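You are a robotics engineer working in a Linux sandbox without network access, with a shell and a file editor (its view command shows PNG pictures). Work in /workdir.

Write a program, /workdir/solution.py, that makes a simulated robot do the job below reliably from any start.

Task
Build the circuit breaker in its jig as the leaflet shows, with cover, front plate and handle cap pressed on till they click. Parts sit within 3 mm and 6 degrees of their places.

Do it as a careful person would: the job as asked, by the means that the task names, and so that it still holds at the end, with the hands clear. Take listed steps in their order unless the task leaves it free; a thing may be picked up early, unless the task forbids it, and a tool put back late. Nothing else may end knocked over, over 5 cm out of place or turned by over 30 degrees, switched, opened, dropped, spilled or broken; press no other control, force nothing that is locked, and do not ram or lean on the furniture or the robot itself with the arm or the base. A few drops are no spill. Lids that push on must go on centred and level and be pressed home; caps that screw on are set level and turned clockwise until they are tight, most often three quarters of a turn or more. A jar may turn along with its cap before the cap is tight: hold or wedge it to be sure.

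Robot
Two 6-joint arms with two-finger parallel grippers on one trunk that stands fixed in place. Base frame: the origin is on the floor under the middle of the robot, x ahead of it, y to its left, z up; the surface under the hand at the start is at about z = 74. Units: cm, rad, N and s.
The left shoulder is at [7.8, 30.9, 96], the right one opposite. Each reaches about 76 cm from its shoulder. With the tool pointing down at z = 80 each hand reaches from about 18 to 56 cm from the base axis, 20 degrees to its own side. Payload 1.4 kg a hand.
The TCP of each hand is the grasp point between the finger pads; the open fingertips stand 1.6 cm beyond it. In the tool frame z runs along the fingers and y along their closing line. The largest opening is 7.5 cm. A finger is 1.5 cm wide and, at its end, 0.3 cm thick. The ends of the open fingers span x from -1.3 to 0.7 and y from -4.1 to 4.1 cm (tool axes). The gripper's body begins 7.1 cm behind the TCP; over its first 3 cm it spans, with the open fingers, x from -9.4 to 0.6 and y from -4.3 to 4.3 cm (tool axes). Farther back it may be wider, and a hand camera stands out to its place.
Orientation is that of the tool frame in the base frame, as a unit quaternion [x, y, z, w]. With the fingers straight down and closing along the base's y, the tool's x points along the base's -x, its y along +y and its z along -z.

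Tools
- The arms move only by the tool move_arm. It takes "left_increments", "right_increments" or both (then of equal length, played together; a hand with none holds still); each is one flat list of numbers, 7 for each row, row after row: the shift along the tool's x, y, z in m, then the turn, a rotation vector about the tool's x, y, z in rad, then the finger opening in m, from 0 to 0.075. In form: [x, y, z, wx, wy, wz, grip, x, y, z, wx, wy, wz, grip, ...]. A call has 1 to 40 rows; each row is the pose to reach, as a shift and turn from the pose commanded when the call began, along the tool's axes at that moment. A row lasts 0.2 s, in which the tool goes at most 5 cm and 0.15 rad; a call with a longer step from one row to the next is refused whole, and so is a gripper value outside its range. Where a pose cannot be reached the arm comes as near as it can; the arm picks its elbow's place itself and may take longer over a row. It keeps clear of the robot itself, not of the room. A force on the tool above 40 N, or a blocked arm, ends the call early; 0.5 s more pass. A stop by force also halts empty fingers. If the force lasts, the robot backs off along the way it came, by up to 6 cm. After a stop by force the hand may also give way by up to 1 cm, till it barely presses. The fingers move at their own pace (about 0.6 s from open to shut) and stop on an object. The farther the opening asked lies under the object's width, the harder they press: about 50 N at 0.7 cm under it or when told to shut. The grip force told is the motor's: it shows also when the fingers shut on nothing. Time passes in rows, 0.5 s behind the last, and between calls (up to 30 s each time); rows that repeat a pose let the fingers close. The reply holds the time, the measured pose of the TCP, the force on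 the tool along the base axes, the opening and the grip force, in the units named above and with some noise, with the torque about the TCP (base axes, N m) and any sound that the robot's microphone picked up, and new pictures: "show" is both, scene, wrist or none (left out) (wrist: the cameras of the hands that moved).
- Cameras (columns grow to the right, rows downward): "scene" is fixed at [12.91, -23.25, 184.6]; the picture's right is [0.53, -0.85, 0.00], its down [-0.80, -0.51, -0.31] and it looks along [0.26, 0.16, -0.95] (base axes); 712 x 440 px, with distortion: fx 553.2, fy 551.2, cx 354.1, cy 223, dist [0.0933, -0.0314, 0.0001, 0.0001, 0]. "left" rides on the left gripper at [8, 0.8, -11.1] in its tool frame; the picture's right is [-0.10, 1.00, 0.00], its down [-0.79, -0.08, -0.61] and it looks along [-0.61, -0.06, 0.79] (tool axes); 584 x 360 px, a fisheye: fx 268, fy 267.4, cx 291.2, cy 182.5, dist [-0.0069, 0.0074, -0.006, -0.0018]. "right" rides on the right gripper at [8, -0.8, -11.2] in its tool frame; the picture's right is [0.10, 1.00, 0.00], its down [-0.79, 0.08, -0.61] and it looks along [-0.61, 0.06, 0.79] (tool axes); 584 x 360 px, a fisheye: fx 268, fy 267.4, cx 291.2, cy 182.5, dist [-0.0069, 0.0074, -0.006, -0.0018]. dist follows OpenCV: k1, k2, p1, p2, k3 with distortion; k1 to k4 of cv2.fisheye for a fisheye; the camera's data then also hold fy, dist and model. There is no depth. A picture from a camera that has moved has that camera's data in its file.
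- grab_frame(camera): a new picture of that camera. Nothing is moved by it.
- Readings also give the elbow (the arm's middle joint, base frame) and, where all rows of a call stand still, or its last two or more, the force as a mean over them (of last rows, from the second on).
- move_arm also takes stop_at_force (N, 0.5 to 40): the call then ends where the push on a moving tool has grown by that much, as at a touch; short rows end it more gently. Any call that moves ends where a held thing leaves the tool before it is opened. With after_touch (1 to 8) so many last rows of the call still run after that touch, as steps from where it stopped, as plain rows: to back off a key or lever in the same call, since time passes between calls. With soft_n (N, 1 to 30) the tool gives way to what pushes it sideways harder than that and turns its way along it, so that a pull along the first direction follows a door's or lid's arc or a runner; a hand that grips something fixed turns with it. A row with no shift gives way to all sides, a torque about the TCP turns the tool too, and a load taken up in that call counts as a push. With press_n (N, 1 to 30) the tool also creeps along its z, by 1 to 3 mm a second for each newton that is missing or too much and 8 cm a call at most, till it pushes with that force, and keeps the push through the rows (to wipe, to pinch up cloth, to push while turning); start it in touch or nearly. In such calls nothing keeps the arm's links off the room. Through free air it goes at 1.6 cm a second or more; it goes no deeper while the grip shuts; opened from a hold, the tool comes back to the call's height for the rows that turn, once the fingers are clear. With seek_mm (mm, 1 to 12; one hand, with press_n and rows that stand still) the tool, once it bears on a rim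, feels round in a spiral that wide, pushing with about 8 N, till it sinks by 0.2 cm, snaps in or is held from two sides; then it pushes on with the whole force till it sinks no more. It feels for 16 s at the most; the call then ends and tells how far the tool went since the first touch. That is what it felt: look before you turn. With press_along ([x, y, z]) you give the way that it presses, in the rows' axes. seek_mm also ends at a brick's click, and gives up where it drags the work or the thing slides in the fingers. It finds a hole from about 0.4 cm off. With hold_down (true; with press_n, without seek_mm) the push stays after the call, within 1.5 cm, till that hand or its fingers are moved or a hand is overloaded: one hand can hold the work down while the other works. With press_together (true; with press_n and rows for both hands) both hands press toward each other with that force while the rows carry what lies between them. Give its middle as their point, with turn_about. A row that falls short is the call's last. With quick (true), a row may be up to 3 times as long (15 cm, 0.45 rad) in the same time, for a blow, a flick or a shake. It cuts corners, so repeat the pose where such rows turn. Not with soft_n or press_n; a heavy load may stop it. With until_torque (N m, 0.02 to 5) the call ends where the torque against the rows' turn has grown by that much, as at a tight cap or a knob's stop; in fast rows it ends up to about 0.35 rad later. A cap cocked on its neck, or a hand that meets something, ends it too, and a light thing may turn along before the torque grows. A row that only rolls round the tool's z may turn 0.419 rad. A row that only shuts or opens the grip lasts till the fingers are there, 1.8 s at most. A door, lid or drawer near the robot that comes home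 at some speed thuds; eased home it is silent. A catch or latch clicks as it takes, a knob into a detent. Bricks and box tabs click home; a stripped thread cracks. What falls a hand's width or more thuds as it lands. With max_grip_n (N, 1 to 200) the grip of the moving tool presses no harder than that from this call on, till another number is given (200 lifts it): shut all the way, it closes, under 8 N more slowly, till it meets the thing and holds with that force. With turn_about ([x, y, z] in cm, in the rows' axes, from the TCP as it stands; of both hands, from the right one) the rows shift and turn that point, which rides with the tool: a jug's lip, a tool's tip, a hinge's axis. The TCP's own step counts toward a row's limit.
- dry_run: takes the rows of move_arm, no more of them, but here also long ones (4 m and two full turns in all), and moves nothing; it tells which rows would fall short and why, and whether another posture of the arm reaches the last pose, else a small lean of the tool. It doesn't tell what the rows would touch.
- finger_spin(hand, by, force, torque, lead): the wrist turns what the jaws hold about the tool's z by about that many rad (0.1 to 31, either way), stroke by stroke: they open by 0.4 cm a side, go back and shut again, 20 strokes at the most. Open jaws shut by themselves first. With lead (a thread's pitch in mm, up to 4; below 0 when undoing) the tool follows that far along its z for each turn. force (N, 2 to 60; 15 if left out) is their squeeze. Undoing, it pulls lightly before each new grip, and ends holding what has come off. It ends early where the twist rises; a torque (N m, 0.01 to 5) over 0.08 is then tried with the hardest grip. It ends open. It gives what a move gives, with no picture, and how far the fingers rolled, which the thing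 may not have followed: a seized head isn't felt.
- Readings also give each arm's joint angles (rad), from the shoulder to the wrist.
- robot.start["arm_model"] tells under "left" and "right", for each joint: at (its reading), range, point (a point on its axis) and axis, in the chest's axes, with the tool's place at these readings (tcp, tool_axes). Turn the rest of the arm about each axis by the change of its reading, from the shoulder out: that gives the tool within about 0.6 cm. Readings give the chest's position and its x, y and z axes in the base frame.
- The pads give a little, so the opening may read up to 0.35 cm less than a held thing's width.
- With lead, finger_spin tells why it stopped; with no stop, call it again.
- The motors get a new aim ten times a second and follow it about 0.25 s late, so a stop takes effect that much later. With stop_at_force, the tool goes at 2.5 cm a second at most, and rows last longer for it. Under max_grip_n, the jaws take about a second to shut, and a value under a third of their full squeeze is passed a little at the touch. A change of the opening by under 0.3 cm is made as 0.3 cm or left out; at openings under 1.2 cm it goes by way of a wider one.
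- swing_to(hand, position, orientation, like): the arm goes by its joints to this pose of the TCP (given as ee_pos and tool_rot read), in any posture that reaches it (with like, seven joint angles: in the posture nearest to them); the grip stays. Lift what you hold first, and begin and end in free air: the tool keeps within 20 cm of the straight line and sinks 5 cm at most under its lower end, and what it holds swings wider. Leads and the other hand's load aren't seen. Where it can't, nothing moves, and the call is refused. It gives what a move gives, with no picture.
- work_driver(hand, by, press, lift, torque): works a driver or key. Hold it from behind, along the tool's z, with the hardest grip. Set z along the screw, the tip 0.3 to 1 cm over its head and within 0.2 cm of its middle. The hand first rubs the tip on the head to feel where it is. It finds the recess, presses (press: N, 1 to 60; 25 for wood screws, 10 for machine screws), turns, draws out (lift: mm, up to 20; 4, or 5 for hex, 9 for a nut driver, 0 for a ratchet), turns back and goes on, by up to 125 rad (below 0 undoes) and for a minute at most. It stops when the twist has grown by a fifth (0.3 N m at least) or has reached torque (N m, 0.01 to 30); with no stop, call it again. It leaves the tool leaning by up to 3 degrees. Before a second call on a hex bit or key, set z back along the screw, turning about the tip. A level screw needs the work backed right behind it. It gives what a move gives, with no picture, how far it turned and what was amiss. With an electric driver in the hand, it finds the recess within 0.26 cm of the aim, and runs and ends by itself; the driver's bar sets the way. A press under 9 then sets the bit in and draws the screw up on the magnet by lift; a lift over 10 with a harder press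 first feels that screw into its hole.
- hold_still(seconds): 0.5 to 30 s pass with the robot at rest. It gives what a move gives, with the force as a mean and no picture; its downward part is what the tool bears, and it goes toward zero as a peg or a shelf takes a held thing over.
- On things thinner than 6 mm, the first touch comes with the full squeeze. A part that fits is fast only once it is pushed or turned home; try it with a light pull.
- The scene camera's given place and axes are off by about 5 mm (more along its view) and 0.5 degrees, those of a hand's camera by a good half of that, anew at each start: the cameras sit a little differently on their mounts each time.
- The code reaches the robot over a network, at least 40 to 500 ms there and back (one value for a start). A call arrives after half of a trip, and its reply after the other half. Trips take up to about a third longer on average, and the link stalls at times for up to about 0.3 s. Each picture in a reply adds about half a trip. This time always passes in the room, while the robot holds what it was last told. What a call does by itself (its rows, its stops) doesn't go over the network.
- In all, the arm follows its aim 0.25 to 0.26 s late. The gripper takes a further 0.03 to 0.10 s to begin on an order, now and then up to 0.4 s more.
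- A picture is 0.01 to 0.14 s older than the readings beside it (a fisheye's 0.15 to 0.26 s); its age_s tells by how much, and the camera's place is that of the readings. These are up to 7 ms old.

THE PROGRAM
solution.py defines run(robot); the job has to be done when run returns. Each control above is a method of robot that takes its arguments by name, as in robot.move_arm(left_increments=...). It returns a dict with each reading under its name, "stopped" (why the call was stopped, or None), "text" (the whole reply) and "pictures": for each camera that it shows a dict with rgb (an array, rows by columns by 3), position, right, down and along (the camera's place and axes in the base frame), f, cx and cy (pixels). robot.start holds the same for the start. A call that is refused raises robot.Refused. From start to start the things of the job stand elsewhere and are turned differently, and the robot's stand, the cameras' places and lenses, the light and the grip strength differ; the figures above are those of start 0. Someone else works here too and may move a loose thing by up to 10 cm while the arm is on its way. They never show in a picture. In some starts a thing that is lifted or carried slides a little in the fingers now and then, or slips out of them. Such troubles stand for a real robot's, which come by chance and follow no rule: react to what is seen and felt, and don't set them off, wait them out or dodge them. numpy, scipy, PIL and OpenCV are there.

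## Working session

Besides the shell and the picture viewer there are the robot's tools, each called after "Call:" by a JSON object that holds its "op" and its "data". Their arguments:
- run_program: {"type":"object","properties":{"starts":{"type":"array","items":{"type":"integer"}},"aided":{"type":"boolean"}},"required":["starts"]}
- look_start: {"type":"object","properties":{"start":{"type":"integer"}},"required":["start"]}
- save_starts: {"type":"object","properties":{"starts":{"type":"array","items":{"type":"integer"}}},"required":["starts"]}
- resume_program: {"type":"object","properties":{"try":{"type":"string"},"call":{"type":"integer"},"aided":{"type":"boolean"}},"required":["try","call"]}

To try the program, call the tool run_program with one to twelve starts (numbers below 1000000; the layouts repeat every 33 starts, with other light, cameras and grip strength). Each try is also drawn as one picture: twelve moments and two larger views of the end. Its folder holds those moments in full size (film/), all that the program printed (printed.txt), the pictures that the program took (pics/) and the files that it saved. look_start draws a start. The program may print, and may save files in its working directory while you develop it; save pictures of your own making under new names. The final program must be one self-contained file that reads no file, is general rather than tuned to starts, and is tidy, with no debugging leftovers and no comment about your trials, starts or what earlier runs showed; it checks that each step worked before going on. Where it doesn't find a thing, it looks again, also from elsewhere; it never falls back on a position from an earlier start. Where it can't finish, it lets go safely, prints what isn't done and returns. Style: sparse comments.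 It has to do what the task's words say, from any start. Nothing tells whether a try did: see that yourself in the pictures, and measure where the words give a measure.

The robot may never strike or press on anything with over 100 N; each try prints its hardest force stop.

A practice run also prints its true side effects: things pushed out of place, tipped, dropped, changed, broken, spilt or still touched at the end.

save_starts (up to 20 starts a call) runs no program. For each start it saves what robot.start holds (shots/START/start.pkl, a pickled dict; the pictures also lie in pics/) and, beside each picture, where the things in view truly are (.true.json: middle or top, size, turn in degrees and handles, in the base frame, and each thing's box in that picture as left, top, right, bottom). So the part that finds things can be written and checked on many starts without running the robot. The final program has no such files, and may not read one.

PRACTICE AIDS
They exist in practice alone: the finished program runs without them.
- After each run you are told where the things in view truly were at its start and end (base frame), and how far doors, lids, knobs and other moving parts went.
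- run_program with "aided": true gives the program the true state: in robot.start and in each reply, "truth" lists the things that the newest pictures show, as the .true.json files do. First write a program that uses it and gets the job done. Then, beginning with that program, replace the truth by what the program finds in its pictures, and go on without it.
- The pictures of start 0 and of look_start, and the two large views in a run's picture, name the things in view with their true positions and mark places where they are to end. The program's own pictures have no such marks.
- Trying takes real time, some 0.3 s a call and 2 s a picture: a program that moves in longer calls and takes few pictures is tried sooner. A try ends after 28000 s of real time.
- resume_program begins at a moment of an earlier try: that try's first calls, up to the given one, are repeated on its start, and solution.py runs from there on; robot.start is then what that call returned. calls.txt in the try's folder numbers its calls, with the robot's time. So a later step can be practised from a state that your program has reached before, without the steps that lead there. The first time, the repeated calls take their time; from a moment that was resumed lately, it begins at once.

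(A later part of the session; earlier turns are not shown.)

```bash
cd /workdir && cat src/i_find.py src/h_world.py
```

```text
# ---------------------------------------------------------------- finding things

SURVEY = {'right': [(30, -48), (54, -46), (58, -20), (31, -18)], 'left': [(31, 10), (58, 10), (54, 36), (30, 36)]}


def grounded(view, shape, t, rest=np.eye(4)):
    """The place on the table, on the same line of sight."""
    eye, middle = view.place[:3, 3], apply(t, shape.centre)
    level = turn(EZ, heading(t @ inv(rest))) @ rest
    height = TABLE + apply(rest, shape.centre)[2]
    return shifted(level, eye + (middle - eye) * (height - eye[2]) / (middle[2] - eye[2]) - apply(level, shape.centre))


def find_mount(arm, views):
    """Corrects the camera's place on the hand from the outline of the fingers."""
    shifts = []
    for view in views:
        view.place = arm.told_mount
        fit = Fit(view, [(hand(round(view.opening, 1), 'black'), np.eye(4))], np.r_[[0.3] * 3, [0.006] * 3],
                  (10, 8, 6, 4, 3, 2), pose(view.place[:3, 3]))
        shifts.append(untwist(fit.place))
    arm.mount = inv(twist(np.median(shifts, 0))) @ arm.told_mount


def sight_jig(world, view, near, reach):
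    view.arm.locate(view)
    hidden = world.scene(view, world.things)
    near = grounded(view, JIG.shape, search(view, JIG.shape, [near], reach, hidden)[0][1])
    near = search(view, JIG.shape, [shifted(near, EZ * z) @ turn(EZ, a) for a in (-8, 0, 8) for z in (-2, 0, 2)], 2, hidden)[0][1]
    fit = Fit(view, [(JIG.shape, near)] + hidden, (2, 2, 2, 0.08, 0.08, 0.08), (8, 6, 4, 3, 2, 2))
    if fit.score > 0.6 and fit.seen > 300:
        if not world.all(JIG):
            world.things.append(Thing(JIG, grounded(view, JIG.shape, fit.place)))
        world.sightings.append(Sighting(view, world.jig, fit))
        world.solve(6)
        return True


def find_jig(world, views):
    found = []
    for view in views:
        view.arm.locate(view)
        for x, y in itertools.product((38, 54), (-28, -12, 4)):
            score, t = search(view, JIG.shape, [pose((x, y, TABLE))], 10, world.scene(view))[0]
            found.append((score, view, grounded(view, JIG.shape, t)))
    return any(sight_jig(world, view, t, 3) for _, view, t in sorted(found, key=lambda f: -f[0])[:4])


def survey(world):
    """Pictures of the whole table, and of the jig from several sides to learn the errors of the arms."""
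    views = []
    for arm in world.arms[::-1]:
        mine = [v for x, y in SURVEY[arm.side] for v in world.look(arm, (x, y, TABLE), 31)]
        find_mount(arm, mine)
        if not world.all(JIG) and not find_jig(world, mine):
            mine += [v for y in (-30, -10, 10) for v in world.look(arm, (46, y, TABLE), 36, 30)]
            if not find_jig(world, mine):
                raise Trouble('the jig is not to be seen')
        jig = world.jig
        for far, roll, lean in ((28, 0, 0), (24, 80, 0), (22, 0, 20), (24, -80, 0)):
            for view in world.look(arm, jig.middle, far, roll, lean):
                sight_jig(world, view, jig.place, 7)
                mine.append(view)
        views += mine
    return views


CELL = 0.25
GROUND = np.stack(np.meshgrid(np.arange(16, 90, CELL), np.arange(-76, 60, CELL), [TABLE], indexing='ij'), -1)[:, :, 0]


def clutter(world, views, height):
    """For each spot of the table, the share of the views in which something unknown shows there in place of the mat."""
    mat, other, points = np.zeros(GROUND.shape[:2]), np.zeros(GROUND.shape[:2]), GROUND + (0, 0, height)
    for view in views:
        view.arm.locate(view)
        eye, (h, w) = view.place[:3, 3], view.rgb.shape[:2]
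        coarse = np.stack(np.meshgrid(np.arange(0, w, 3), np.arange(0, h, 3)), -1)
        known = (cast(world.scene(view), eye, view.rays(coarse))[3] >= 0).reshape(coarse.shape[:2])
        known = cv2.dilate(known.astype(np.uint8), np.ones((3, 3), np.uint8))
        uv, far = view.pixels(points).reshape(*mat.shape, 2), np.linalg.norm(points - eye, axis=2)
        weight = (view.inside(uv) & (far < 52) & (view.sample(uv / 3, known) == 0)) * (30 / far) ** 4
        r, g, b = np.moveaxis(view.sample(uv) + 6, -1, 0)
        green = (g > 1.28 * r) & (g > 1.08 * b) & (g < 1.6 * b) & (g > 45)
        mat, other = mat + weight * green, other + weight * ~green
    return (other / (mat + other + 0.02)).astype(np.float32), (mat / (mat + other + 0.02)).astype(np.float32)


def find_leaflet(world, views):
    other, mat = clutter(world, views, 0.3)
    u, v = np.meshgrid(np.arange(-52, 53) * CELL, np.arange(-100, 101) * CELL, indexing='ij')
    found = []
    for angle in np.radians(np.arange(-24, 25, 1.0)):
        x, y = u * np.cos(angle) + v * np.sin(angle), np.abs(v * np.cos(angle) - u * np.sin(angle))
        mask = (np.abs(x) < 2) * (y < 21) * np.sign(x) + (x > 0) * (x < 2) * (np.abs(y - 21.3) < 2) * np.sign(21.3 - y) * 3
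        match = cv2.matchTemplate(other - mat, mask.astype(np.float32), cv2.TM_CCORR) / np.abs(mask).sum()
        i, j = np.unravel_index(match.argmax(), match.shape)
        found.append((match[i, j], pose(GROUND[i + 52, j + 100], rot(EZ * angle))))
    score, place = max(found, key=lambda f: f[0])
    if score > 0.45:
        world.things.append(Thing(LEAFLET, place))


def inland(mat):
    """How far each spot lies within the outline of the mat."""
    table = np.zeros(mat.shape, np.uint8)
    plain = cv2.erode((mat > 0.7).astype(np.uint8), np.ones((5, 5), np.uint8))
    pieces = cv2.findContours(plain, cv2.RETR_EXTERNAL, cv2.CHAIN_APPROX_SIMPLE)[0]
    if pieces:
        least = max(map(cv2.contourArea, pieces)) / 10
        cv2.fillConvexPoly(table, cv2.convexHull(np.vstack([p for p in pieces if cv2.contourArea(p) >= least])), 1)
    return cv2.distanceTransform(table, cv2.DIST_L2, 3) * CELL


def blobs(world, views, margin=0.7):
    """Spots on the mat where something stands that is not known yet."""
    other, mat = clutter(world, views, 0.5)
    within = inland(mat)
    other = np.maximum(other * (within > 1), 0.8 * clutter(world, views, 4)[0] * (within > 4))
    other *= np.min([np.linalg.norm((GROUND - arm.chain.base)[..., :2], axis=2) for arm in world.arms], 0) < 78
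    for leaflet in world.all(LEAFLET):
        x, y, _ = np.moveaxis(apply(inv(leaflet.place), GROUND), -1, 0)
        other *= (x < -margin) | (np.abs(y) > 22.3 + margin)
    smooth, wide, spots = cv2.GaussianBlur(other, (0, 0), 3), cv2.GaussianBlur(other, (0, 0), 8), []
    smooth += wide
    while len(spots) < 60 and smooth.max() > 0.45:
        i, j = np.unravel_index(smooth.argmax(), smooth.shape)
        spots.append(GROUND[i, j])
        cv2.circle(smooth, (int(j), int(i)), int(12 + 30 * max(wide[i, j] - 0.6, 0)), 0, -1)
    return spots


def clearest(world, views, point, radius, skip=()):
    probes = point + np.array([(0, 0, 0), (1, 0, 0), (-1, 0, 0), (0, 1, 0), (0, -1, 0)]) * radius * 0.7
    ranks = []
    for view in views:
        eye = view.place[:3, 3]
        far = np.linalg.norm(probes - eye, axis=1)
        clear = view.inside(view.pixels(probes)) & (far < 56)
        if clear.any():
            clear &= cast(world.scene(view, skip), eye, (probes - eye) / far[:, None])[0] > far - 0.5
        ranks.append(clear.mean() ** 2 * 20 / far[0] * (clear.mean() > 0.5))
    return [views[i] for i in np.argsort(ranks)[::-1] if ranks[i] > 0]


def shows(view, paint, point, radius):
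    steps = np.linspace(-radius, radius, 41) * view.focal[0] / norm(point - view.place[:3, 3])
    seen = hues(view.sample(view.pixels(point) + np.stack(np.meshgrid(steps, steps), -1)))
    return (np.minimum(misfit(seen, paint, 0), misfit(seen, paint, 1)) < 0.8).mean() * 4 * radius ** 2 > 0.5


def judge(world, thing, views, reach=0.7, skip=()):
    """How well the views agree with a thing, by colours and by edges, and each view's fit."""
    shape, scores, fits = thing.kind.shape, [], []
    for view in views:
        hidden = world.scene(view, [thing, *skip])
        likeness, guess = search(view, shape, [thing.place], reach, hidden)[0]
        fit = Fit(view, [(shape, thing.place)] + hidden, (0.6, 0.6, 0.15, 0.008, 0.008, 0.15), (4, 3, 2, 2), guess=guess)
        scores.append(likeness + fit.score)
        fits.append(fit)
    return np.mean(scores), fits


def recognise(world, views, kind, spot, reach, rests, skip=()):
    """The best reading of what stands at a spot as a thing of this kind: (score, thing, sightings)."""
    shape, best, tried = kind.shape, (0, None, []), []
    views = clearest(world, views, spot + EZ * 1.5, shape.radius, skip)[:3]
    if not any(shows(view, kind.marker, spot + EZ * 1.5, shape.radius + reach / 2) for view in views):
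        return best
    for view, rest in itertools.product(views[:2], rests):
        poses = [turn(EZ, a) @ rest for a in range(0, 360, 15)]
        poses = [shifted(t, spot - apply(t, shape.centre) * (1, 1, 0)) for t in poses]
        found = search(view, shape, poses, reach, world.scene(view, skip))
        for likeness, t in found[:6]:
            t = grounded(view, shape, t, rest)
            if likeness > max(found[0][0] - 0.2, best[0] - 1.25, 0.1) and not any(alike(kind, t, u, 1.2, 0.4) for u in tried):
                tried.append(t)
                thing = Thing(kind, t)
                thing.local = grounded(view, shape, judge(world, thing, [view], 0.3, skip)[1][0].place, rest)
                score, fits = judge(world, thing, views, 1.0, skip)
                if score > best[0]:
                    best = score, thing, [Sighting(v, thing, f) for v, f in zip(views, fits) if f.score > 0.5]
        if not tried and rest is rests[-1]:
            break
    return best


def alike(kind, a, b, length, angle):
    steps = untwist(inv(a) @ b @ np.array(kind.turns))
    return ((np.linalg.norm(steps[:, :3], axis=1) < length) & (np.linalg.norm(steps[:, 3:], axis=1) < angle)).any()


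def observe(world, view, things, farthest=36):
    """Adds what the view tells about these things to the calibration."""
    view.arm.locate(view)
    for thing in things:
        if norm(thing.middle - view.place[:3, 3]) < farthest and view.inside(view.pixels(thing.middle))[0]:
            fit = world.fit(view, thing)
            if fit.score > 0.6 and fit.seen > 12:
                world.sightings.append(Sighting(view, thing, fit))


def footprint(thing):
    return cv2.convexHull(apply(thing.place, thing.kind.shape.points)[:, :2].astype(np.float32))


def overlap(a, b):
    return cv2.intersectConvexConvex(footprint(a), footprint(b))[0] > 0.25 * min(cv2.contourArea(footprint(t)) for t in (a, b))


def missing(world):
    held = [arm.held.kind for arm in world.arms if arm.held]
    return [k for k in [RACK] + ORDER if len(world.all(k)) + held.count(k) < k.count]


def detect(world, views, fallen=False):
    """Finds the things that are still missing in these views."""
    for least in (1.2, 1.0, 0.85):
        kinds = [k for k in missing(world) if k is not BARRIER]
        if not kinds:
            return
        found = []
        for spot, kind in itertools.product(blobs(world, views), kinds):
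            rests = kind.rests if fallen or kind is CAP else kind.rests[:1]
            found.append(recognise(world, views, FULL_RACK if kind is RACK else kind, spot, 1.5 + kind.shape.radius * 0.4, rests))
        for score, thing, sightings in sorted(found, key=lambda f: -f[0]):
            if thing and thing.kind is FULL_RACK:
                thing.kind = RACK
            if score > least and thing.kind in missing(world) and not any(
                    overlap(thing, t) for t in world.things if t.kind is not LEAFLET):
                world.things.append(thing)
                world.sightings += sightings
                if thing.kind is RACK:
                    slots = turn(EZ, 180 * (abs(heading(thing.place)) > 90))
                    world.things += [Thing(BARRIER, slots @ seat, thing, True) for seat in RACK.seats]
        world.solve(3)


ATTITUDES = np.array([turn(EZ, yaw) @ turn(EX, lean) @ turn(EZ, spin) for lean in range(0, 181, 30) for yaw in range(0, 360, 18)
                      for spin in range(0, 360, {0: 360, 90: 30, 180: 360}.get(lean, 45))])


def free_fit(world, views, kind, place, spread=(1, 1, 1, 0.3, 0.3, 0.3), skip=()):
    (view, others), *more = [(view, world.scene(view, skip)) for view in views]
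    shape = SQUARE if kind is BARRIER else kind.shape
    return Fit(view, [(shape, place)] + others, spread, (14, 10, 8, 6, 4, 3, 2, 2), pose(apply(place, shape.centre)), more=more)


def stray_fits(world, views, kind, spot, reach):
    """The readings of the views as a part near a spot, which may stand, lean or lie, on the table or on other things."""
    shape, relief = kind.shape, world.relief()
    views, faces = clearest(world, views, spot + EZ * 6, shape.radius)[:4], np.prod(shape.hi - shape.lo) / (shape.hi - shape.lo)
    highest = -relief.over(spot + lattice(-reach, reach, -reach, reach, 0, 0, 1), relief.wide)
    for view, floors in itertools.product(views[:3], ((0.2, 1.5), (3, 4.5, 6, 7.5))[:1 + (highest > 2)]):
        eye, scene = view.place[:3, 3], world.scene(view)
        poses = pose(spot + EZ * (np.mean(floors) + 1.7)) @ ATTITUDES @ pose(-shape.centre)
        found = search(view, shape, poses, reach, scene, 14, scene)
        found.sort(key=lambda f: -f[0] * np.abs((spot - eye) @ f[1][:3, :3]) @ faces)
        for (likeness, t), floor in itertools.product(found[:6], floors):
            ray = apply(t, shape.centre) - eye
            t = shifted(t, ray * (TABLE + floor - apply(t, shape.points)[:, 2].min()) / ray[2])
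            if likeness > 0.2 and abs(relief.over(apply(t, shape.marks), relief.wide) + 3) < 4.5:
                yield free_fit(world, views, kind, t)


def plausible(world, relief, kind, place):
    """Whether a part could be there: over the mat and not sunk into other things."""
    middle, sunk = apply(place, kind.shape.centre), relief.over(apply(place, kind.shape.marks)[:, None], relief.fine) < -1
    on_mat = world.inland.flat[np.linalg.norm(GROUND - middle, axis=2).argmin()] > 0
    return on_mat and sunk.mean() < 0.35 and all(norm(middle - t.middle) > 0.8 for t in world.things)


def detect_stray(world, views, kind, spots):
    """Finds a part in whatever attitude, near these spots or wherever something unknown shows."""
    spots = [(spot * (1, 1, 0) + EZ * TABLE, 4) for spot in blobs(world, views)] + [(spot * (1, 1, 0) + EZ * TABLE, 8) for spot in spots]
    relief = world.relief(world.all(RACK) + world.all(BARRIER))
    for fit in sorted((fit for spot in spots for fit in stray_fits(world, views, kind, *spot)), key=lambda f: -f.score * f.seen):
        thing = Thing(kind, fit.place)
        if fit.score * fit.seen < 25 * kind.shape.radius:
            break
        if fit.score > (0.45 if kind is BARRIER else 0.35) and plausible(world, relief, kind, fit.place):
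            say('   stray %s %.2f %d' % (kind.name, fit.score, fit.score * fit.seen), thing.middle, fit.place[2, :3])
            before = min((arm.last_held for arm in world.arms), key=lambda t: norm(t[:3, 3] - thing.middle))
            if kind is BARRIER and before[:3, 1] @ fit.place[:3, 1] < 0:
                thing.local = fit.place @ CAPSIZE
            world.things.append(thing)
            return True


def detect_missing(world, views, spots, sought):
    known = list(world.things)
    for fallen in (False, True):
        detect(world, views, fallen)
    while sought in missing(world) and detect_stray(world, views, sought, spots + [t.middle for t in world.all(RACK) if sought is BARRIER]):
        pass
    for thing in world.loose():
        thing.astray |= thing not in known
    say('   looked; missing', [k.name for k in missing(world)])


def take_stock(world):
    views = survey(world)
    find_leaflet(world, views)
    detect(world, views)
    for _ in range(2):
        world.sightings = [s for s in world.sightings if s.thing.kind is JIG]
        for view in views:
            observe(world, view, [t for t in world.things if t.kind not in (JIG, LEAFLET) and not t.host])
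        world.solve(3)
    for arm in world.arms[::-1]:
        for view in world.look(arm, world.jig.middle, 32, 0, 40):
            sight_jig(world, view, world.jig.place, 2)
    world.inland = inland(clutter(world, views, 0)[1])
    return views


# ---------------------------------------------------------------- what stands where

ERRORS = np.r_[[0.05] * 6, [0.02] * 4, [1] * 3, [0.01] * 3, [0.04] * 3, [0.003] * 3]
STANDING = (0.3, 0.3, 0.12, 0.006, 0.006, 0.08)


@functools.lru_cache(40)
def hand(opening, paint='finger'):
    return Shape(finger_solids(opening, paint) + PALM)


class Thing:
    """A thing on the table, or one whose place is given in a host (the jig or the rack).

    sure: of its way round. astray: whether it may lie in any attitude. home: whether it sits in its host as it should;
    None while that is not known.
    """

    home, astray = True, False

    def __init__(self, kind, local, host=None, sure=False):
        self.kind, self.local, self.seat, self.host, self.sure = kind, local, local, host, sure or kind.twins is None

    @property
    def place(self):
        return self.host.place @ self.local if self.host else self.local

    @property
    def middle(self):
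        return apply(self.place, self.kind.shape.centre)


class Sighting:
    """A thing's place as one picture gives it, with the weight that this has for the calibration."""

    def __init__(self, view, thing, fit):
        self.arm, self.q, self.thing, self.back = view.arm, view.q, thing, inv(fit.place) @ view.place
        self.back[:3, 3] += (self.back[:3, 3] - fit.focus) * swell(thing.kind, apply(fit.place, fit.focus) - view.place[:3, 3])
        blur = np.linalg.inv(fit.info + np.diag([1, 1, 1, 25, 25, 25]))
        self.pull = blur @ fit.pull
        tool = adjoint(inv(fit.place) @ view.tool) * np.r_[[0.05] * 3, [0.002] * 3]
        size = thing.kind.shape.radius
        depth = np.r_[self.back[:3, 3] * max(0.03 / size, 0.011 * (thing.kind in SWELL)), 0, 0, 0]
        own = np.diag(np.r_[[0.02] * 3, [0.03 / size] * 3] ** 2)
        self.white = np.linalg.cholesky(np.linalg.inv(blur + tool @ tool.T + np.outer(depth, depth) + own)).T


def nudged(places, step):
    moved = shifted(places, (step[0], step[1], 0))
    moved[..., :3, :3] = rot(EZ * step[2]) @ places[..., :3, :3]
    return moved


class World:
    """The things on the table and the errors of the arms, both worked out from the hands' pictures."""

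    def __init__(self, robot):
        self.arms = [Arm(robot, 'left'), Arm(robot, 'right')]
        self.things, self.sightings, self.doubts, self.inland = [], [], [], None

    def all(self, kind):
        return [t for t in self.things if t.kind is kind]

    @property
    def jig(self):
        return self.all(JIG)[0]

    def other(self, arm):
        return self.arms[arm is self.arms[0]]

    def nearest_arms(self, point):
        return sorted(self.arms, key=lambda arm: norm(point - arm.chain.base))

    def loose(self):
        return [t for t in self.things if t.kind in ORDER and not t.host]

    def occupant(self, kind, seat):
        middle = apply(self.jig.place @ seat, kind.shape.centre)
        return next((t for t in self.all(kind) if t.host is self.jig and t.home and norm(t.middle - middle) < 1), None)

    def scene(self, view, skip=()):
        shapes = [(t.kind.shape, t.place) for t in self.things if t not in skip]
        shapes += [(t.kind.shape, view.tool @ t.place) for t in [view.held] if t and t not in skip]
        return shapes + view.beside + [(hand(round(view.opening, 1)), view.tool)]

    def case(self, view):
        """The scene with the jig first, and the cover as a piece of it once that is on."""
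        covers = [t for t in self.all(COVER) if t.host and t.home]
        return [(CLOSED if covers else JIG.shape, self.jig.place)] + self.scene(view, [self.jig, *covers])

    def relief(self, skip=()):
        return Relief([(STAND if t.kind is LEAFLET else t.kind.shape, t.place, 0.1 if t.kind is JIG or t.host else 0.3)
                       for t in self.things if t not in skip])

    def fit(self, view, thing, spread=STANDING, reaches=(4, 3, 2, 2), guess=None):
        shapes = [(thing.kind.shape, thing.place)] + self.scene(view, [thing])
        return Fit(view, shapes, spread, reaches, guess=guess)

    def move(self, thing, place):
        """Gives a thing a new place; its sightings so far keep the old one."""
        old = Thing(thing.kind, thing.place)
        for sighting in self.sightings:
            if sighting.thing is thing:
                sighting.thing = old
        thing.local = inv(thing.host.place) @ place if thing.host else place

    def solve(self, rounds=2):
        things = list({id(s.thing): s.thing for s in self.sightings}.values())
        size = 44 + 3 * len(things)
        stiff = np.r_[1 / ERRORS ** 2, 1 / ERRORS ** 2, np.full(size - 44, 0.01)]
        for _ in range(rounds):
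            a, b = np.diag(stiff), -stiff * np.r_[self.arms[0].errors, self.arms[1].errors, np.zeros(size - 44)]
            for first, arm in zip((0, 22), self.arms):
                mine = [s for s in self.sightings if s.arm is arm]
                if not mine:
                    continue
                q, back, pull, white, places = map(np.array, zip(*[(s.q, s.back, s.pull, s.white, s.thing.place) for s in mine]))
                loads, columns = arm.chain.loads(q), 44 + 3 * np.array([things.index(s.thing) for s in mine])

                def misses(errors, at):
                    eyes = arm.true(q, errors, loads) @ twist(errors[16:]) @ arm.mount
                    return np.einsum('nij,nj->ni', white, untwist(back @ inv(eyes) @ at) - pull)

                miss, slope = misses(arm.errors, places), np.zeros((len(mine), 6, size))
                for i, step in enumerate(np.eye(22) * 1e-5):
                    slope[:, :, first + i] = (misses(arm.errors + step, places) - miss) * 1e5
                for i, step in enumerate(np.eye(3) * 1e-5):
                    slope[np.arange(len(mine)), :, columns + i] = (misses(arm.errors, nudged(places, step)) - miss) * 1e5
                weight = (1 + (miss ** 2).sum(1) / 12) ** -0.5
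                slope, miss = (slope * weight[:, None, None]).reshape(-1, size), (miss * weight[:, None]).ravel()
                a, b = a + slope.T @ slope, b - slope.T @ miss
            step = np.linalg.solve(a, b)
            for first, arm in zip((0, 22), self.arms):
                arm.errors = arm.errors + step[first:first + 22]
            for thing, move in zip(things, step[44:].reshape(-1, 3)):
                thing.local = nudged(thing.local, move)

    # ------------------------------------------------------------ moving about

    def travel(self, arm, goal, grip=None, speed=4.0):
        self.park(self.other(arm))
        self.drive(arm, goal, grip, speed)

    def drive(self, arm, goal, grip=None, speed=4.0):
        for _ in range(3):
            path = route(arm, goal, self.relief())
            arm.follow(path, speed, grip)
            if min(norm((arm.tool - t)[:3, 3]) for t in (goal, arm.true(path[-1]))) < 2.5:
                return
        raise OutOfReach('the %s hand does not get where it should' % arm.side, goal[:3, 3])

    def park(self, arm):
        outward = 60 * np.sign(arm.chain.base[1])
        if abs(np.degrees(arm.q[0]) - outward) > 10:
            self.drive(arm, shifted(turn(EZ, outward) @ shifted(DOWN, (30, 0, 0)), (*arm.chain.base[:2], 98)))

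    def viewpoint(self, arm, target, far, roll=0, lean=0, bearing=0):
        """A pose from which the hand's camera has a clear sight of the target."""
        relief, (x, y, _) = self.relief(), target - arm.chain.base
        for back, more in itertools.product((0, 5, 10), (0, 10, -10, 20, -20, 30, 40)):
            t = turn(EZ, np.degrees(np.arctan2(y, x)) + bearing) @ turn(EY, -lean - more) @ DOWN @ turn(EZ, roll)
            t = shifted(t, target - apply(t, arm.mount[:3, 3] + (far + back) * np.array([-0.31, 0, 0.95])))
            if arm.room(t) > 0.1 and relief.air(arm, t) > 2.5:
                return t

    def look(self, arm, target, far, roll=0, lean=0, bearing=0):
        goal = self.viewpoint(arm, np.array(target, float), far, roll, lean, bearing)
        if goal is None:
            return []
        self.park(self.other(arm))
        with contextlib.suppress(OutOfReach):
            self.drive(arm, goal)
        if not arm.held and arm.grip < 4 and self.relief().gap(arm.tool, OPEN) > 1:
            arm.set_grip(OPEN)
        return [arm.picture()]
```

```bash
cd /workdir && cat src/j_plan.py src/f_arm.py
```

```text
# ---------------------------------------------------------------- planning a move

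PAD = np.array([(x, 0, z) for z in np.arange(1.58, -0.8, -0.1) for x in np.arange(0.55, finger_at(z)[1], -0.1)])
LEANS = [*range(-180, 180, 10), -45, -35, 35, 45]
SPREADS = (0.3, 0.9, 1.5, 2.2)
BENCH = pose((50, 0, TABLE + 20))
DICE = np.random.default_rng(0)


class Grasps:
    """The ways to hold a kind of part: the tool's poses in the part's frame, before and after the fingers shut.

    Askew they reach farther: as they shut they turn the part into line, or tilt a barrier in its slot.
    """

    def __init__(self, kind, askew, rest):
        found, self.kind = [], kind
        for n, (axes, reluctance, *bounds) in enumerate(kind.holds):
            lo, hi = np.reshape(bounds, (3, 2)).T
            for axis, lean, flip in itertools.product(map('xyz'.index, axes), LEANS, (0, 180)):
                tool = turn(EZ, 90 * (axis == 0)) @ turn(EX, 90 * (axis == 2)) @ turn(EY, lean) @ DOWN @ turn(EZ, flip)
                ticks = [np.linspace(a, b, 2 * int((b - a) / 1.2) + 3) for a, b in zip(lo, hi)]
                ticks[2], ticks[axis] = np.arange(hi[2] - 0.1, lo[2], -0.2), [(lo[axis] + hi[axis]) / 2]
                tips = np.array(list(itertools.product(*ticks)))
                tools = shifted(np.tile(tool, (len(tips), 1, 1)), tips - 1.63 * tool[:3, 2])
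                pads = apply(tools, PAD)
                on = ((pads > lo) & (pads < hi)).all(2)
                area = on.sum(1) * 0.01 + 1e-9
                middle = (pads * on[..., None]).sum(1) * 0.01 / area[:, None]
                cost = reluctance + 1.2 / area + 0.3 * np.linalg.norm((middle - kind.balance)[:, :2], axis=1)
                width, across = (hi - lo)[[axis, 1 - axis]]
                span = width + min(across, 3) * abs(np.sin(np.radians(askew)))
                for i in np.flatnonzero((area > 0.7) & (on[:, -len(PAD) // 8:].mean(1) < 0.2)):
                    about, pivot = (EX, pose(EZ * 0.75)) if kind is BARRIER else (kind.rests[rest][2, :3], pose(middle[i]))
                    slanted = pivot @ turn(about, askew) @ inv(pivot) @ tools[i]
                    found.append((slanted, tools[i], width, span, cost[i] + abs(askew) / 10, hash((n, axis, lean, flip))))
        self.poses, self.shut, self.width, self.span, self.cost, self.family = map(np.array, zip(*found))

    @functools.lru_cache(None)
    def lying(self, rest):
        """How much wider than the part the fingers may open round it as it lies (0: they don't fit), and the gap under them."""
        place = BENCH @ self.kind.rests[rest]
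        relief, tools, (spread, gap) = Relief([(self.kind.shape, place, 0)]), place @ self.poses, np.zeros((2, len(self.cost)))
        i = np.flatnonzero((tools[:, 2, 2] < -0.3) & (np.abs(tools[:, 2, 1]) < 0.2))
        gap[i] = relief.gap(tools[i], np.minimum(self.span[i] + SPREADS[0] + 0.2, OPEN))
        i = np.flatnonzero(gap > 0.2)
        for more in SPREADS[1:]:
            i = i[relief.gap(tools[i], np.minimum(self.span[i] + more + 0.2, OPEN)) > 0.2]
            spread[i] = more
        return spread, gap

    def usable(self, rest):
        return self.lying(rest)[0] > 0

    def fitting(self, place, relief, i):
        """For the grasps i of a part that lies there: the cost of how tight it is, and the opening to come with."""
        tools, (own, gap) = place @ self.poses[i], self.lying(rest_of(self.kind, place))
        spread, left = np.zeros(len(i)), np.flatnonzero(own[i] > 0)
        for more in SPREADS:
            left = left[(own[i[left]] >= more) & (relief.gap(tools[left], np.minimum(self.span[i[left]] + more, OPEN)) > 0.2)]
            spread[left] = more
        cost = np.where(spread > 0.5, 0.5 / np.maximum(spread, 0.5) ** 2, np.inf) + 2 * np.maximum(0.6 - gap[i], 0)
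        return cost, np.minimum(self.span[i] + spread, OPEN)

    def leaders(self, cost, each=1):
        """The cheapest grasps of each family."""
        order = np.argsort(cost)[:np.isfinite(cost).sum()]
        return np.array([i for f in np.unique(self.family[order]) for i in order[self.family[order] == f][:each]], int)


class Pinches(Grasps):
    """The ways to take up a barrier that has fallen over: by its edges, with the fingertips on the table."""

    def __init__(self):
        ways = itertools.product((0.7, 1.3), (-90, 90), range(-45, 46, 15), (0, 180))
        poses = np.array([pose(EZ * z) @ turn(EX, side + lean) @ turn(EZ, 90) @ DOWN @ turn(EZ, flip) @ pose(EZ * -1.5)
                          for z, side, lean, flip in ways])
        self.poses, self.shut = np.vstack([poses, CAPSIZE @ poses]), np.vstack([poses, poses])
        self.kind, self.family, self.cost = BARRIER, np.arange(len(self.poses)), np.zeros(len(self.poses))
        self.width = self.span = self.cost + 2 * BARRIER.shape.hi[0]

    def lying(self, rest):
        return np.full(len(self.poses), SPREADS[-1]), np.ones(len(self.poses))

    def fitting(self, place, relief, i):
        cost, opening = super().fitting(shifted(place, EZ * 0.6), relief, i)
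        return np.where((abs(place[2, 0]) < 0.35) & ((place @ self.poses[i])[:, 2, 2] < -0.6), cost, np.inf), opening


known_grasps, PINCHES = functools.lru_cache(None)(Grasps), Pinches()


def grasps_of(kind):
    return known_grasps(kind, 0, 0)


def ways_to_take(thing, askew):
    """The grasps for a part as it lies. If it leans, the fingers come level and right it as they shut."""
    if has_fallen(thing):
        return PINCHES
    ways = known_grasps(thing.kind, askew, rest_of(thing.kind, thing.place) if askew else 0)
    if not thing.host:
        pads = thing.place @ ways.poses @ pose(EZ * 0.8)
        closing, rise = pads[:, :3, 1], pads[:, 2:3, 1]
        swing = np.cross(EZ, closing) * np.tan(np.where(abs(rise) < 0.6, rise, 0))
        pads[:, :3, :3] = Rotation.from_rotvec(swing).as_matrix() @ pads[:, :3, :3]
        ways, lying = copy.copy(ways), ways.lying
        ways.poses, ways.lying = inv(thing.place) @ pads @ pose(EZ * -0.8), lying
    return ways


def is_stray(thing):
    return thing.kind is BARRIER and not thing.host


def has_fallen(thing):
    return is_stray(thing) and (abs(thing.place[2, 1]) > 0.5 or thing.place[2, 2] < -0.5)


def rest_of(kind, place):
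    return int(np.argmax([rest[2, :3] @ place[2, :3] for rest in kind.rests]))


def strain(arm, tools, rise, fussy=1.0):
    """What it costs to work at these poses and up to that far over them. A stretched arm is unsteady."""
    low, high, lean = arm.aim(tools), arm.aim(shifted(tools, EZ * rise)), tilt(tools @ DOWN)
    room = np.minimum(arm.chain.room(low), arm.chain.room(high))
    awkward = (lean / 45) ** 2 + (lean / 60) ** 6 + 8 * np.maximum(0.8 - np.minimum(low, high)[..., 2], 0) ** 2
    return np.where(room > 0.03, fussy * awkward + 0.03 / np.maximum(room, 0.03), np.inf)


class Plan:
    """One move of a part with one hand: to its seat (goal in the jig, with a drop), to the table or to the other hand (onward)."""

    def __init__(self, cost, thing, arm=None, grasps=None, i=0, opening=0, goal=None, drop=None, onward=None):
        self.cost, self.thing, self.arm, self.opening = cost, thing, arm, opening
        self.goal, self.drop, self.onward = goal, drop, onward
        if grasps:
            self.grasp, self.shut, self.width, self.span = grasps.poses[i], grasps.shut[i], grasps.width[i], grasps.span[i]
            self.grasps, self.family = grasps, grasps.family[i]

    def shun(self):
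        self.grasps.cost[self.grasps.family == self.family] += 0.6


def cheapest(plans):
    return min(plans, key=lambda plan: plan.cost)


def seatings(world, kind, seat):
    """For each arm and each way round: (arm, goal, cost of each grasp, how far each must let the part drop)."""
    grasps, relief, found = grasps_of(kind), world.relief(), []
    for goal, arm in itertools.product(seat @ np.array(kind.turns), world.arms):
        tools = world.jig.place @ goal @ grasps.poses
        cost, drop = np.full((2, len(tools)), np.inf)
        i = np.flatnonzero(grasps.usable(0))
        cost[i] = grasps.cost[i] + strain(arm, tools[i], kind.gates[0, 0] + 3, 5 if kind.clicks else 2)
        i = i[np.isfinite(cost[i])]
        drop[i] = np.maximum(0.15 - relief.holding(tools[i], grasps.width[i]), 0)
        cost[drop > kind.drop + 0.15] = np.inf
        i = np.flatnonzero(np.isfinite(cost))
        worst = np.minimum(*[relief.holding(tools[i] @ pose(EX * s), grasps.width[i]) for s in (-0.25, 0.25)])
        cost[i] += 2 * np.clip(0.4 - worst - kind.drop, 0, 0.6) + drop[i] + 12 * np.maximum(drop[i] - kind.drop, 0)
        found.append((arm, goal, cost, drop))
    return found


def takings(world, thing, grasps, relief):
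    """The cost of each grasp for each arm where the thing lies, and the openings."""
    i = np.flatnonzero(grasps.usable(rest_of(thing.kind, thing.place)))
    cost, opening = np.full((2, len(grasps.cost)), np.inf), np.zeros(len(grasps.cost))
    cost[:, i] = [strain(arm, thing.place @ grasps.poses[i], 2.5) for arm in world.arms]
    i = np.flatnonzero(np.isfinite(cost).any(0))
    tight, opening[i] = grasps.fitting(thing.place, relief, i)
    cost[:, i] += tight
    return dict(zip(world.arms, cost)), opening


def direct(world, thing, seated, askew=0):
    if has_fallen(thing):
        return Plan(np.inf, thing)
    grasps, plans = ways_to_take(thing, askew), []
    taken, opening = takings(world, thing, grasps, world.relief([thing]))
    for arm, goal, cost, drop in seated:
        i = np.argmin(cost + taken[arm])
        plans.append(Plan(cost[i] + taken[arm][i] + abs(askew) / 5, thing, arm, grasps, i, opening[i], goal, drop[i]))
    return cheapest(plans)


def free_spots(world, kind, relief):
    bare = relief.over(GROUND[..., None, :], relief.fine) >= 0
    clear = np.minimum(cv2.distanceTransform(bare.astype(np.uint8), cv2.DIST_L2, 3) * CELL, world.inland - 1)
    x, y, _ = np.moveaxis(GROUND, -1, 0)
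    merit = np.minimum(clear - norm(np.ptp(kind.shape.points, axis=0)[:2]) / 2, 4) - np.hypot(x - 40, y / 2) / 50
    merit[(x < 25) | (x > 58) | (np.abs(y) > 45)], spots = -9, []
    while len(spots) < 16 and merit.max() > 0.6:
        spots.append(GROUND.reshape(-1, 3)[merit.argmax()])
        merit[np.linalg.norm(GROUND - spots[-1], axis=2) < 8] = -9
    return spots


def relay(world, thing, seated=(), rest=0, askew=0, skip=()):
    """The best move to a free spot on the table; with seated, the first of the two that bring the part to its seat."""
    kind, relief = thing.kind, world.relief([thing, *skip])
    grasps, lying = ways_to_take(thing, askew), kind.rests[rest]
    taken, opening = takings(world, thing, grasps, relief)
    over = np.cross(lying[:3, :3] @ thing.place[2, :3], EZ)  # a part that is turned over is left to fall the last bit
    tipped = pose(r=rot(over * 0.25)) @ lying
    tipped = shifted(tipped, -EZ * apply(tipped, kind.shape.points)[:, 2].min())
    spots = np.array([shifted(turn(EZ, a), spot) @ pose(-apply(lying, kind.shape.centre) * (1, 1, 0))
                      for spot in free_spots(world, kind, relief) for a in range(0, 360, 15)]).reshape(-1, 4, 4)

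    def legs(ways, options, posture, each):
        found = [(arm, ways.leaders(np.where(ways.usable(rest), cost, np.inf), each), cost) for arm, cost in options]
        return [(arm, ways, posture, i, cost[i] + strain(arm, spots[:, None] @ posture @ ways.shut[i], 2.5))
                for arm, i, cost in found if len(i)]

    def checked(found, k):
        results = []
        for arm, ways, posture, i, cost in found:
            few = np.argsort(cost[k])[:8]
            total = cost[k, few] + ways.fitting(spots[k] @ posture, relief, i[few])[0]
            results.append((total.min(), arm, i[few[total.argmin()]]))
        return min(results, key=lambda r: r[0])

    best = Plan(np.inf, thing)
    first = len(spots) and legs(grasps, [(arm, cost + grasps.cost) for arm, cost in taken.items()], tipped, 2)
    second = first and legs(grasps_of(kind), [(arm, cost) for arm, _, cost, _ in seated], lying, 1)
    if not first or seated and not second:
        return best
    far = np.linalg.norm(spots[:, :3, 3] - thing.place[:3, 3], axis=1)
    extra = 1 + (far / 100 if seated else DICE.random(len(spots)) + 9 * (far < 8))
    bound = extra + 0.5 * np.min([leg[-1].min(1) for leg in first], 0) + np.min([leg[-1].min(1) for leg in second] or [0], 0)
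    for k in np.argsort(bound)[:60]:
        if bound[k] < best.cost:
            cost, arm, i = checked(first, k)
            total = extra[k] + 0.5 * cost + (checked(second, k)[0] if seated else 0)
            if total < best.cost:
                best = Plan(total, thing, arm, grasps, i, opening[i], spots[k] @ tipped)
    return best


def detour(world, thing, seated, askew):
    """A move to a spot from where the part can be brought to its seat in two more; else one that rights it a little."""
    kind, best = thing.kind, Plan(np.inf, thing)
    rests = [k for k in np.argsort([-rest[2, 2] for rest in kind.rests]) if kind.rests[k][2, 2] > thing.place[2, 2] - 0.1]
    for rest in rests:
        for _ in range(6):
            plan = relay(world, thing, rest=rest, askew=askew)
            if np.isinf(plan.cost):
                break
            onward = relay(world, Thing(kind, plan.goal), seated, skip=[thing]).cost
            plan.cost += min(onward, 20 - 3 * kind.rests[rest][2, 2] - norm((plan.goal - thing.place)[2, :3]))
            best = cheapest([best, plan])
            if best.cost < 6:
                return best
    return best


def extent(tools, opening, way):
    """How far along that way the hand takes up room at each of these poses."""
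    own = way @ tools[:, :3, :3]
    return tools[:, :3, 3] @ way + np.maximum((own @ HAND_POINTS.T).max(1) + 1.2, (own @ finger_points(opening).T).max(1) + 0.5)


def passing(world, thing, askew, taker, goal, cost, drop):
    """The best move of a barrier to the other hand, with a plane between the two hands."""
    giver, relief, best, flat = world.other(taker), world.relief([thing]), Plan(np.inf, thing), has_fallen(thing)
    first, second = ways_to_take(thing, askew), grasps_of(BARRIER)
    taken, opening = takings(world, thing, first, relief)
    i, j = np.flatnonzero(np.isfinite(taken[giver])), np.flatnonzero(np.isfinite(cost))
    meetings = list(itertools.product((30, 38, 46), (-7, 0, 7), range(-90, 91, 30) if flat else (-25, 0, 25)))
    for bearing in range(0, 360, 90) if len(i) and len(j) else ():
        ways = [(turn(EZ, bearing) @ turn(EY, -rise))[:3, 0] for rise in (0, 8, 16, 30, 40, 45)]
        ends = np.array([extent(first.shut[i], opening[i].max(), way) for way in ways]) - 0.8 * flat
        begins = np.array([-extent(second.poses[j], 2.5, -way) for way in ways])
        borders = np.arange(-2, 7, 0.2)[:, None, None]
        for x, y, yaw in meetings if (ends.min(1) < begins.max(1)).any() else ():
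            place = pose((x, y, TABLE + 13)) @ turn(EZ, yaw - bearing - 90 * np.sign(giver.chain.base[1]))
            offered = place @ first.shut[i]
            giving = (first.cost + taken[giver])[i] + strain(giver, offered, 1, 0.2)
            giving[relief.over(apply(offered, HAND_POINTS[::3]), relief.wide) < 2] = np.inf
            giving = np.where(ends < borders, giving, np.inf).reshape(-1, len(i))
            taking = np.where(begins > borders, cost[j] + strain(taker, place @ second.poses[j], 6, 0.3), np.inf).reshape(-1, len(j))
            totals = 2 + abs(yaw) / 100 + giving.min(1) + taking.min(1)
            k = totals.argmin()
            if totals[k] < best.cost:
                a, b = i[giving[k].argmin()], j[taking[k].argmin()]
                onward = Plan(0, thing, taker, second, b, 2.5, goal, drop[b])
                best = Plan(totals[k], thing, giver, first, a, opening[a], place, onward=onward)
    return best


def by_stages(world, things, seated, best):
    """Tries the ways over other spots on the table, and moving a neighbour away, while the best plan is poor."""
    for askew, enough in ((0, 3.2), (15, 7), (-15, 7), (30, 12), (-30, 12)):
        if best.cost > enough:
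            best = cheapest([best] + [relay(world, thing, seated, 0, askew) for thing in things])
    for thing in things:
        for askew, enough in ((0, 7), (15, 30), (-15, 30), (30, 30), (-30, 30)):
            if best.cost > enough:
                best = cheapest([best, detour(world, thing, seated, askew)])
        others = [t for t in world.loose() if t is not thing and norm(t.middle - thing.middle) < 20]
        for other in sorted(others, key=lambda t: norm(t.middle - thing.middle)):
            if np.isinf(best.cost) and any(np.isfinite(relay(world, thing, seated, 0, a, [other]).cost) for a in (0, 15, -15)):
                best = relay(world, other, rest=rest_of(other.kind, other.place))
    return best


def by_hands(world, things, seated, best, seat):
    """A barrier changes hands in the air, or comes over from the slot beside its seat. If it has fallen askew, it is laid flat."""
    for askew, enough in ((0, 7), (4, 13), (-4, 13), (7, 20), (-7, 20)):
        if best.cost > enough:
            best = cheapest([best] + [direct(world, thing, seated, askew) for thing in things])
        if best.cost > enough:
            best = cheapest([best] + [passing(world, thing, askew, *seating) for thing in things for seating in seated])
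    for thing in filter(is_stray, things):
        if np.isinf(best.cost) and not has_fallen(thing):
            best = relay(world, thing, seated)
        for way in sorted(thing.place @ BARRIER.twins, key=lambda t: t[2, 2] + 0.1 * DICE.random()):
            if np.isinf(best.cost):
                thing.local, thing.astray = way, True
                best = relay(world, thing, rest=int(np.argmax([rest[2, 1] * way[2, 1] for rest in BARRIER.rests])))
    beside = world.occupant(BARRIER, shifted(seat, EY * POLE))
    return direct(world, beside, seated) if beside and np.isinf(best.cost) else best


def plan_move(world, things, seat):
    """The next move that brings one of these parts nearer to the seat."""
    seated = seatings(world, things[0].kind, seat)
    if not np.isfinite([cost for _, _, cost, _ in seated]).any():
        raise Trouble('its place cannot be reached')
    best = cheapest(direct(world, thing, seated) for thing in things)
    best = by_hands(world, things, seated, best, seat) if things[0].kind is BARRIER else by_stages(world, things, seated, best)
    if np.isinf(best.cost):
        raise Trouble('it cannot be taken hold of where it lies', things[0].middle)
    return best


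# ---------------------------------------------------------------- an arm

SLIDING = np.array([5, 12, 4, 5, 5, 6]) / 1000  # how far a moving joint trails its command
DOWNWARD = np.array([-1, 1, 1, -1, -1, -1])  # the way that each joint turns at the end of a downward stroke
LEAD, RUN_UP = SLIDING * DOWNWARD, np.array([25, 25, 30, 40, 25, 25]) / 1000 * DOWNWARD
STIFFNESS = np.array([80, 80, 80, 10, 10, 10])  # N m a rad
OPEN, FIRM = 7.5, (20, 29, 36)


class Arm:
    """One arm. Its errors: joint offsets (6), sag (4), place of its base (6) and of its camera (6)."""

    def __init__(self, robot, side):
        self.robot, self.side, self.chain = robot, side, Chain(robot.start, side)
        self.errors, self.trim, self.grip = np.zeros(22), np.zeros(3), OPEN
        self.held, self.latest, self.clicked, self.arrived, self.last_held = None, None, False, True, np.eye(4)
        self.note(robot.start)
        self.command = self.reading
        self.told_mount = self.mount = inv(self.reading) @ View(robot.start['pictures'][side]).told

    def note(self, reply):
        self.reading = pose(reply[self.side + '_ee_pos'], Rotation.from_quat(reply[self.side + '_tool_rot']).as_matrix())
        self.q, self.opening = self.chain.inverse(self.reading), reply[self.side + '_opening']
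        self.force = np.array(reply[self.side + '_wrist_force'])
        if self.held:
            self.last_held = self.tool @ self.held.place

    def stand(self, errors):
        return pose(self.chain.base) @ twist(errors[10:16]) @ pose(-self.chain.base)

    def true(self, q, errors=None, loads=None):
        errors = self.errors if errors is None else errors
        loads = self.chain.loads(q) if loads is None else loads
        return self.stand(errors) @ self.chain.forward(q + errors[:6] + loads * np.r_[0, errors[6:10], 0])

    def aim(self, t):
        """The joint readings at which the tool truly is at t."""
        q = bent = self.chain.inverse(inv(self.stand(self.errors)) @ t) - self.errors[:6]
        for _ in range(2):
            q = bent - self.chain.loads(q) * np.r_[0, self.errors[6:10], 0]
        return q

    def room(self, t):
        return self.chain.room(self.aim(t))

    @property
    def tool(self):
        return self.true(self.q)

    @property
    def eye(self):
        return twist(self.errors[16:]) @ self.mount

    def picture(self):
        view = View(self.robot.grab_frame(camera=self.side)['pictures'][self.side])
        view.arm, view.opening, view.held, view.beside = self, self.opening, self.held, []
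        view.q = self.chain.inverse(view.told @ inv(self.told_mount))
        self.locate(view)
        self.latest = view
        return view

    def locate(self, view):
        view.tool = self.true(view.q)
        view.place = view.tool @ self.eye

    def play(self, path, grip=None):
        """Commands these joint angles, one a row."""
        self.grip = self.grip if grip is None else float(np.clip(grip, 0, OPEN))
        path = np.vstack([self.chain.inverse(self.command), self.chain.within(path)])
        pieces = (self.lengths(path) / 4.3).astype(int) + 1
        poses = self.chain.forward(np.vstack([np.linspace(a, b, n + 1)[1:] for a, b, n in zip(path, path[1:], pieces)]))
        for part in np.array_split(poses, (len(poses) + 39) // 40):
            rows = np.c_[untwist(inv(self.command) @ part), np.full(len(part), self.grip)] / (100, 100, 100, 1, 1, 1, 100)
            try:
                reply = self.robot.move_arm(**{self.side + '_increments': rows.ravel().tolist()})
            except self.robot.Refused as refusal:
                raise Trouble('a move was refused: %s' % refusal)
            self.note(reply)
            self.clicked |= any(sound in str(reply.get('heard')) for sound in ('snap', 'click'))
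            if 'heard' in reply or reply['stopped']:
                say('   HEARD', reply.get('heard'), reply['stopped'])
            short = re.search(r'out of reach.*?row (\d+)', reply['text'])
            if short:
                say('   SHORT', reply['text'][short.start():][:150].split('\n')[0])
            self.command = part[int(short[1]) - 1 if short else -1]
            if reply['stopped']:
                self.command, self.trim = self.reading, np.zeros(3)
            self.arrived = not (short or reply['stopped'])
            if not self.arrived:
                break
        if self.held and (self.opening < self.held.width / 2 or 'left the tool' in str(reply['stopped'])):
            kind, self.held = self.held.kind, None
            raise Trouble('the %s slipped out of the fingers' % kind.name, self.tool[:3, 3])

    def follow(self, path, speed, grip=None):
        """Runs along a path of joint readings, leading each joint by its friction."""
        lead, last, rows = np.zeros(6), self.q, []
        for q in self.timed(path, speed):
            moving = np.abs(q - last) > 0.0015
            lead, last = np.where(moving, np.sign(q - last) * SLIDING, lead), np.where(moving, q, last)
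            rows.append(q + lead)
        self.play(np.array(rows + rows[-1:]), grip)

    def lengths(self, path):
        t = self.chain.forward(path)
        steps = untwist(inv(t[:-1]) @ t[1:])
        return np.maximum(np.linalg.norm(steps[:, :3], axis=1), np.linalg.norm(steps[:, 3:], axis=1) * 30)

    def timed(self, path, speed):
        """Rows along a finely given path, easing in and out; speed in cm a row."""
        along = np.r_[0, np.cumsum(self.lengths(path) + 1e-9)]
        count = int(along[-1] / speed) + 1
        pace = np.r_[0.3, 0.65, np.ones(count - 1), 0.65, 0.3] if count > 1 else np.ones(1)
        marks = np.cumsum(pace) / pace.sum() * along[-1]
        return np.stack([np.interp(marks, along, joint) for joint in path.T], 1)

    def line(self, a, b):
        shift, swing = b[:3, 3] - a[:3, 3], rotvec(b[:3, :3] @ a[:3, :3].T)
        shares = np.linspace(0, 1, int(norm(shift) + 20 * norm(swing)) + 2)
        return self.aim(np.array([pose(a[:3, 3] + s * shift, rot(s * swing) @ a[:3, :3]) for s in shares]))

    def slide(self, t, speed=2.0):
        self.follow(self.line(self.tool, t), speed)

    def descent(self, t, length):
        return self.aim(np.array([shifted(t, EZ * h) for h in np.r_[np.linspace(length, 0, int(length / 0.4) + 2), 0]]))

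    def stroke(self, t, length):
        """Comes down to a pose from that far above it, each joint from the same side every time."""
        down = self.descent(t, length)
        up = self.line(self.tool, shifted(self.tool, EZ * max(t[2, 3] + length - self.tool[2, 3], 0)))
        way = self.timed(np.vstack([up, np.linspace(up[-1], down[0] - RUN_UP, 20)]), 1.8)
        self.play(np.vstack([way, down[0] - np.outer((1, 0.65, 0.3), RUN_UP), down]) + LEAD)

    def lower(self, t, length):
        self.play(self.descent(t, length)[1:] + LEAD)

    def learn(self, across, down=0.0):
        """Takes shares of how far the last stroke has missed as an error in what is believed to be commanded."""
        meant = self.chain.forward(self.chain.inverse(self.command) - LEAD)
        miss = np.clip(self.reading[:3, 3] - meant[:3, 3], (-1.2, -1.2, -0.45), 1.2)
        if self.arrived:
            trim = np.clip(self.trim + miss * (across, across, down), -0.8, 0.8)
            self.command = shifted(self.command, trim - self.trim) @ pose(r=rot(untwist(inv(meant) @ self.reading)[3:] * down / 4))
            self.trim = trim
        return miss

    def rehearse(self, t):
        for _ in range(3):
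            self.stroke(t, 1.2)
            miss, self.trim = self.learn(0.7, 0.9), np.zeros(3)
            say('   rehearsed', miss)
            if norm(miss[:2]) < 0.35 and abs(miss[2]) < 0.44:
                break

    def press(self, point, forces):
        """Pushes straight down at a point, harder each time till it clicks: each joint's spring is loaded with its share."""
        q = self.q + self.errors[:6]
        pivots = np.vstack([self.chain.base, self.chain.joints(q)])[[0, 1, 2, 3, 4, 4]]
        levers = (self.chain.axes(q) * np.cross(apply(inv(self.stand(self.errors)), point) - pivots, -EZ)).sum(1) / 100
        start, load, gain = self.q + LEAD, 3, 1
        for force in forces:
            self.play(start + np.outer(np.r_[np.linspace(load, force * gain, 7), [force * gain] * 3], levers / STIFFNESS))
            say('   pressed', force, self.force, self.clicked)
            if self.clicked:
                break
            load, gain = force * gain, np.clip(gain * force / max(norm(self.force), 1), 0.7, 1.3)
        self.relax()

    def relax(self):
        path = np.array([self.chain.inverse(self.command), self.q])
        self.play(np.linspace(*path, int(self.lengths(path)[0] / 2.5) + 2)[1:])

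        for _ in range(3):
            self.play(np.tile(self.chain.inverse(self.command), (2, 1)), opening)
            if self.arrived:
                break

    def release(self, opening):
        """Opens the fingers, but does not leave them wedged between other things."""
        self.held, shut = None, self.opening
        self.set_grip(opening)
        if self.opening < self.grip - 0.08: say('   WEDGED', self.opening, self.grip)
        if self.opening < self.grip - 0.08:
            self.set_grip(max(self.opening - 0.3, (self.opening + shut) / 2 + 0.03))
```

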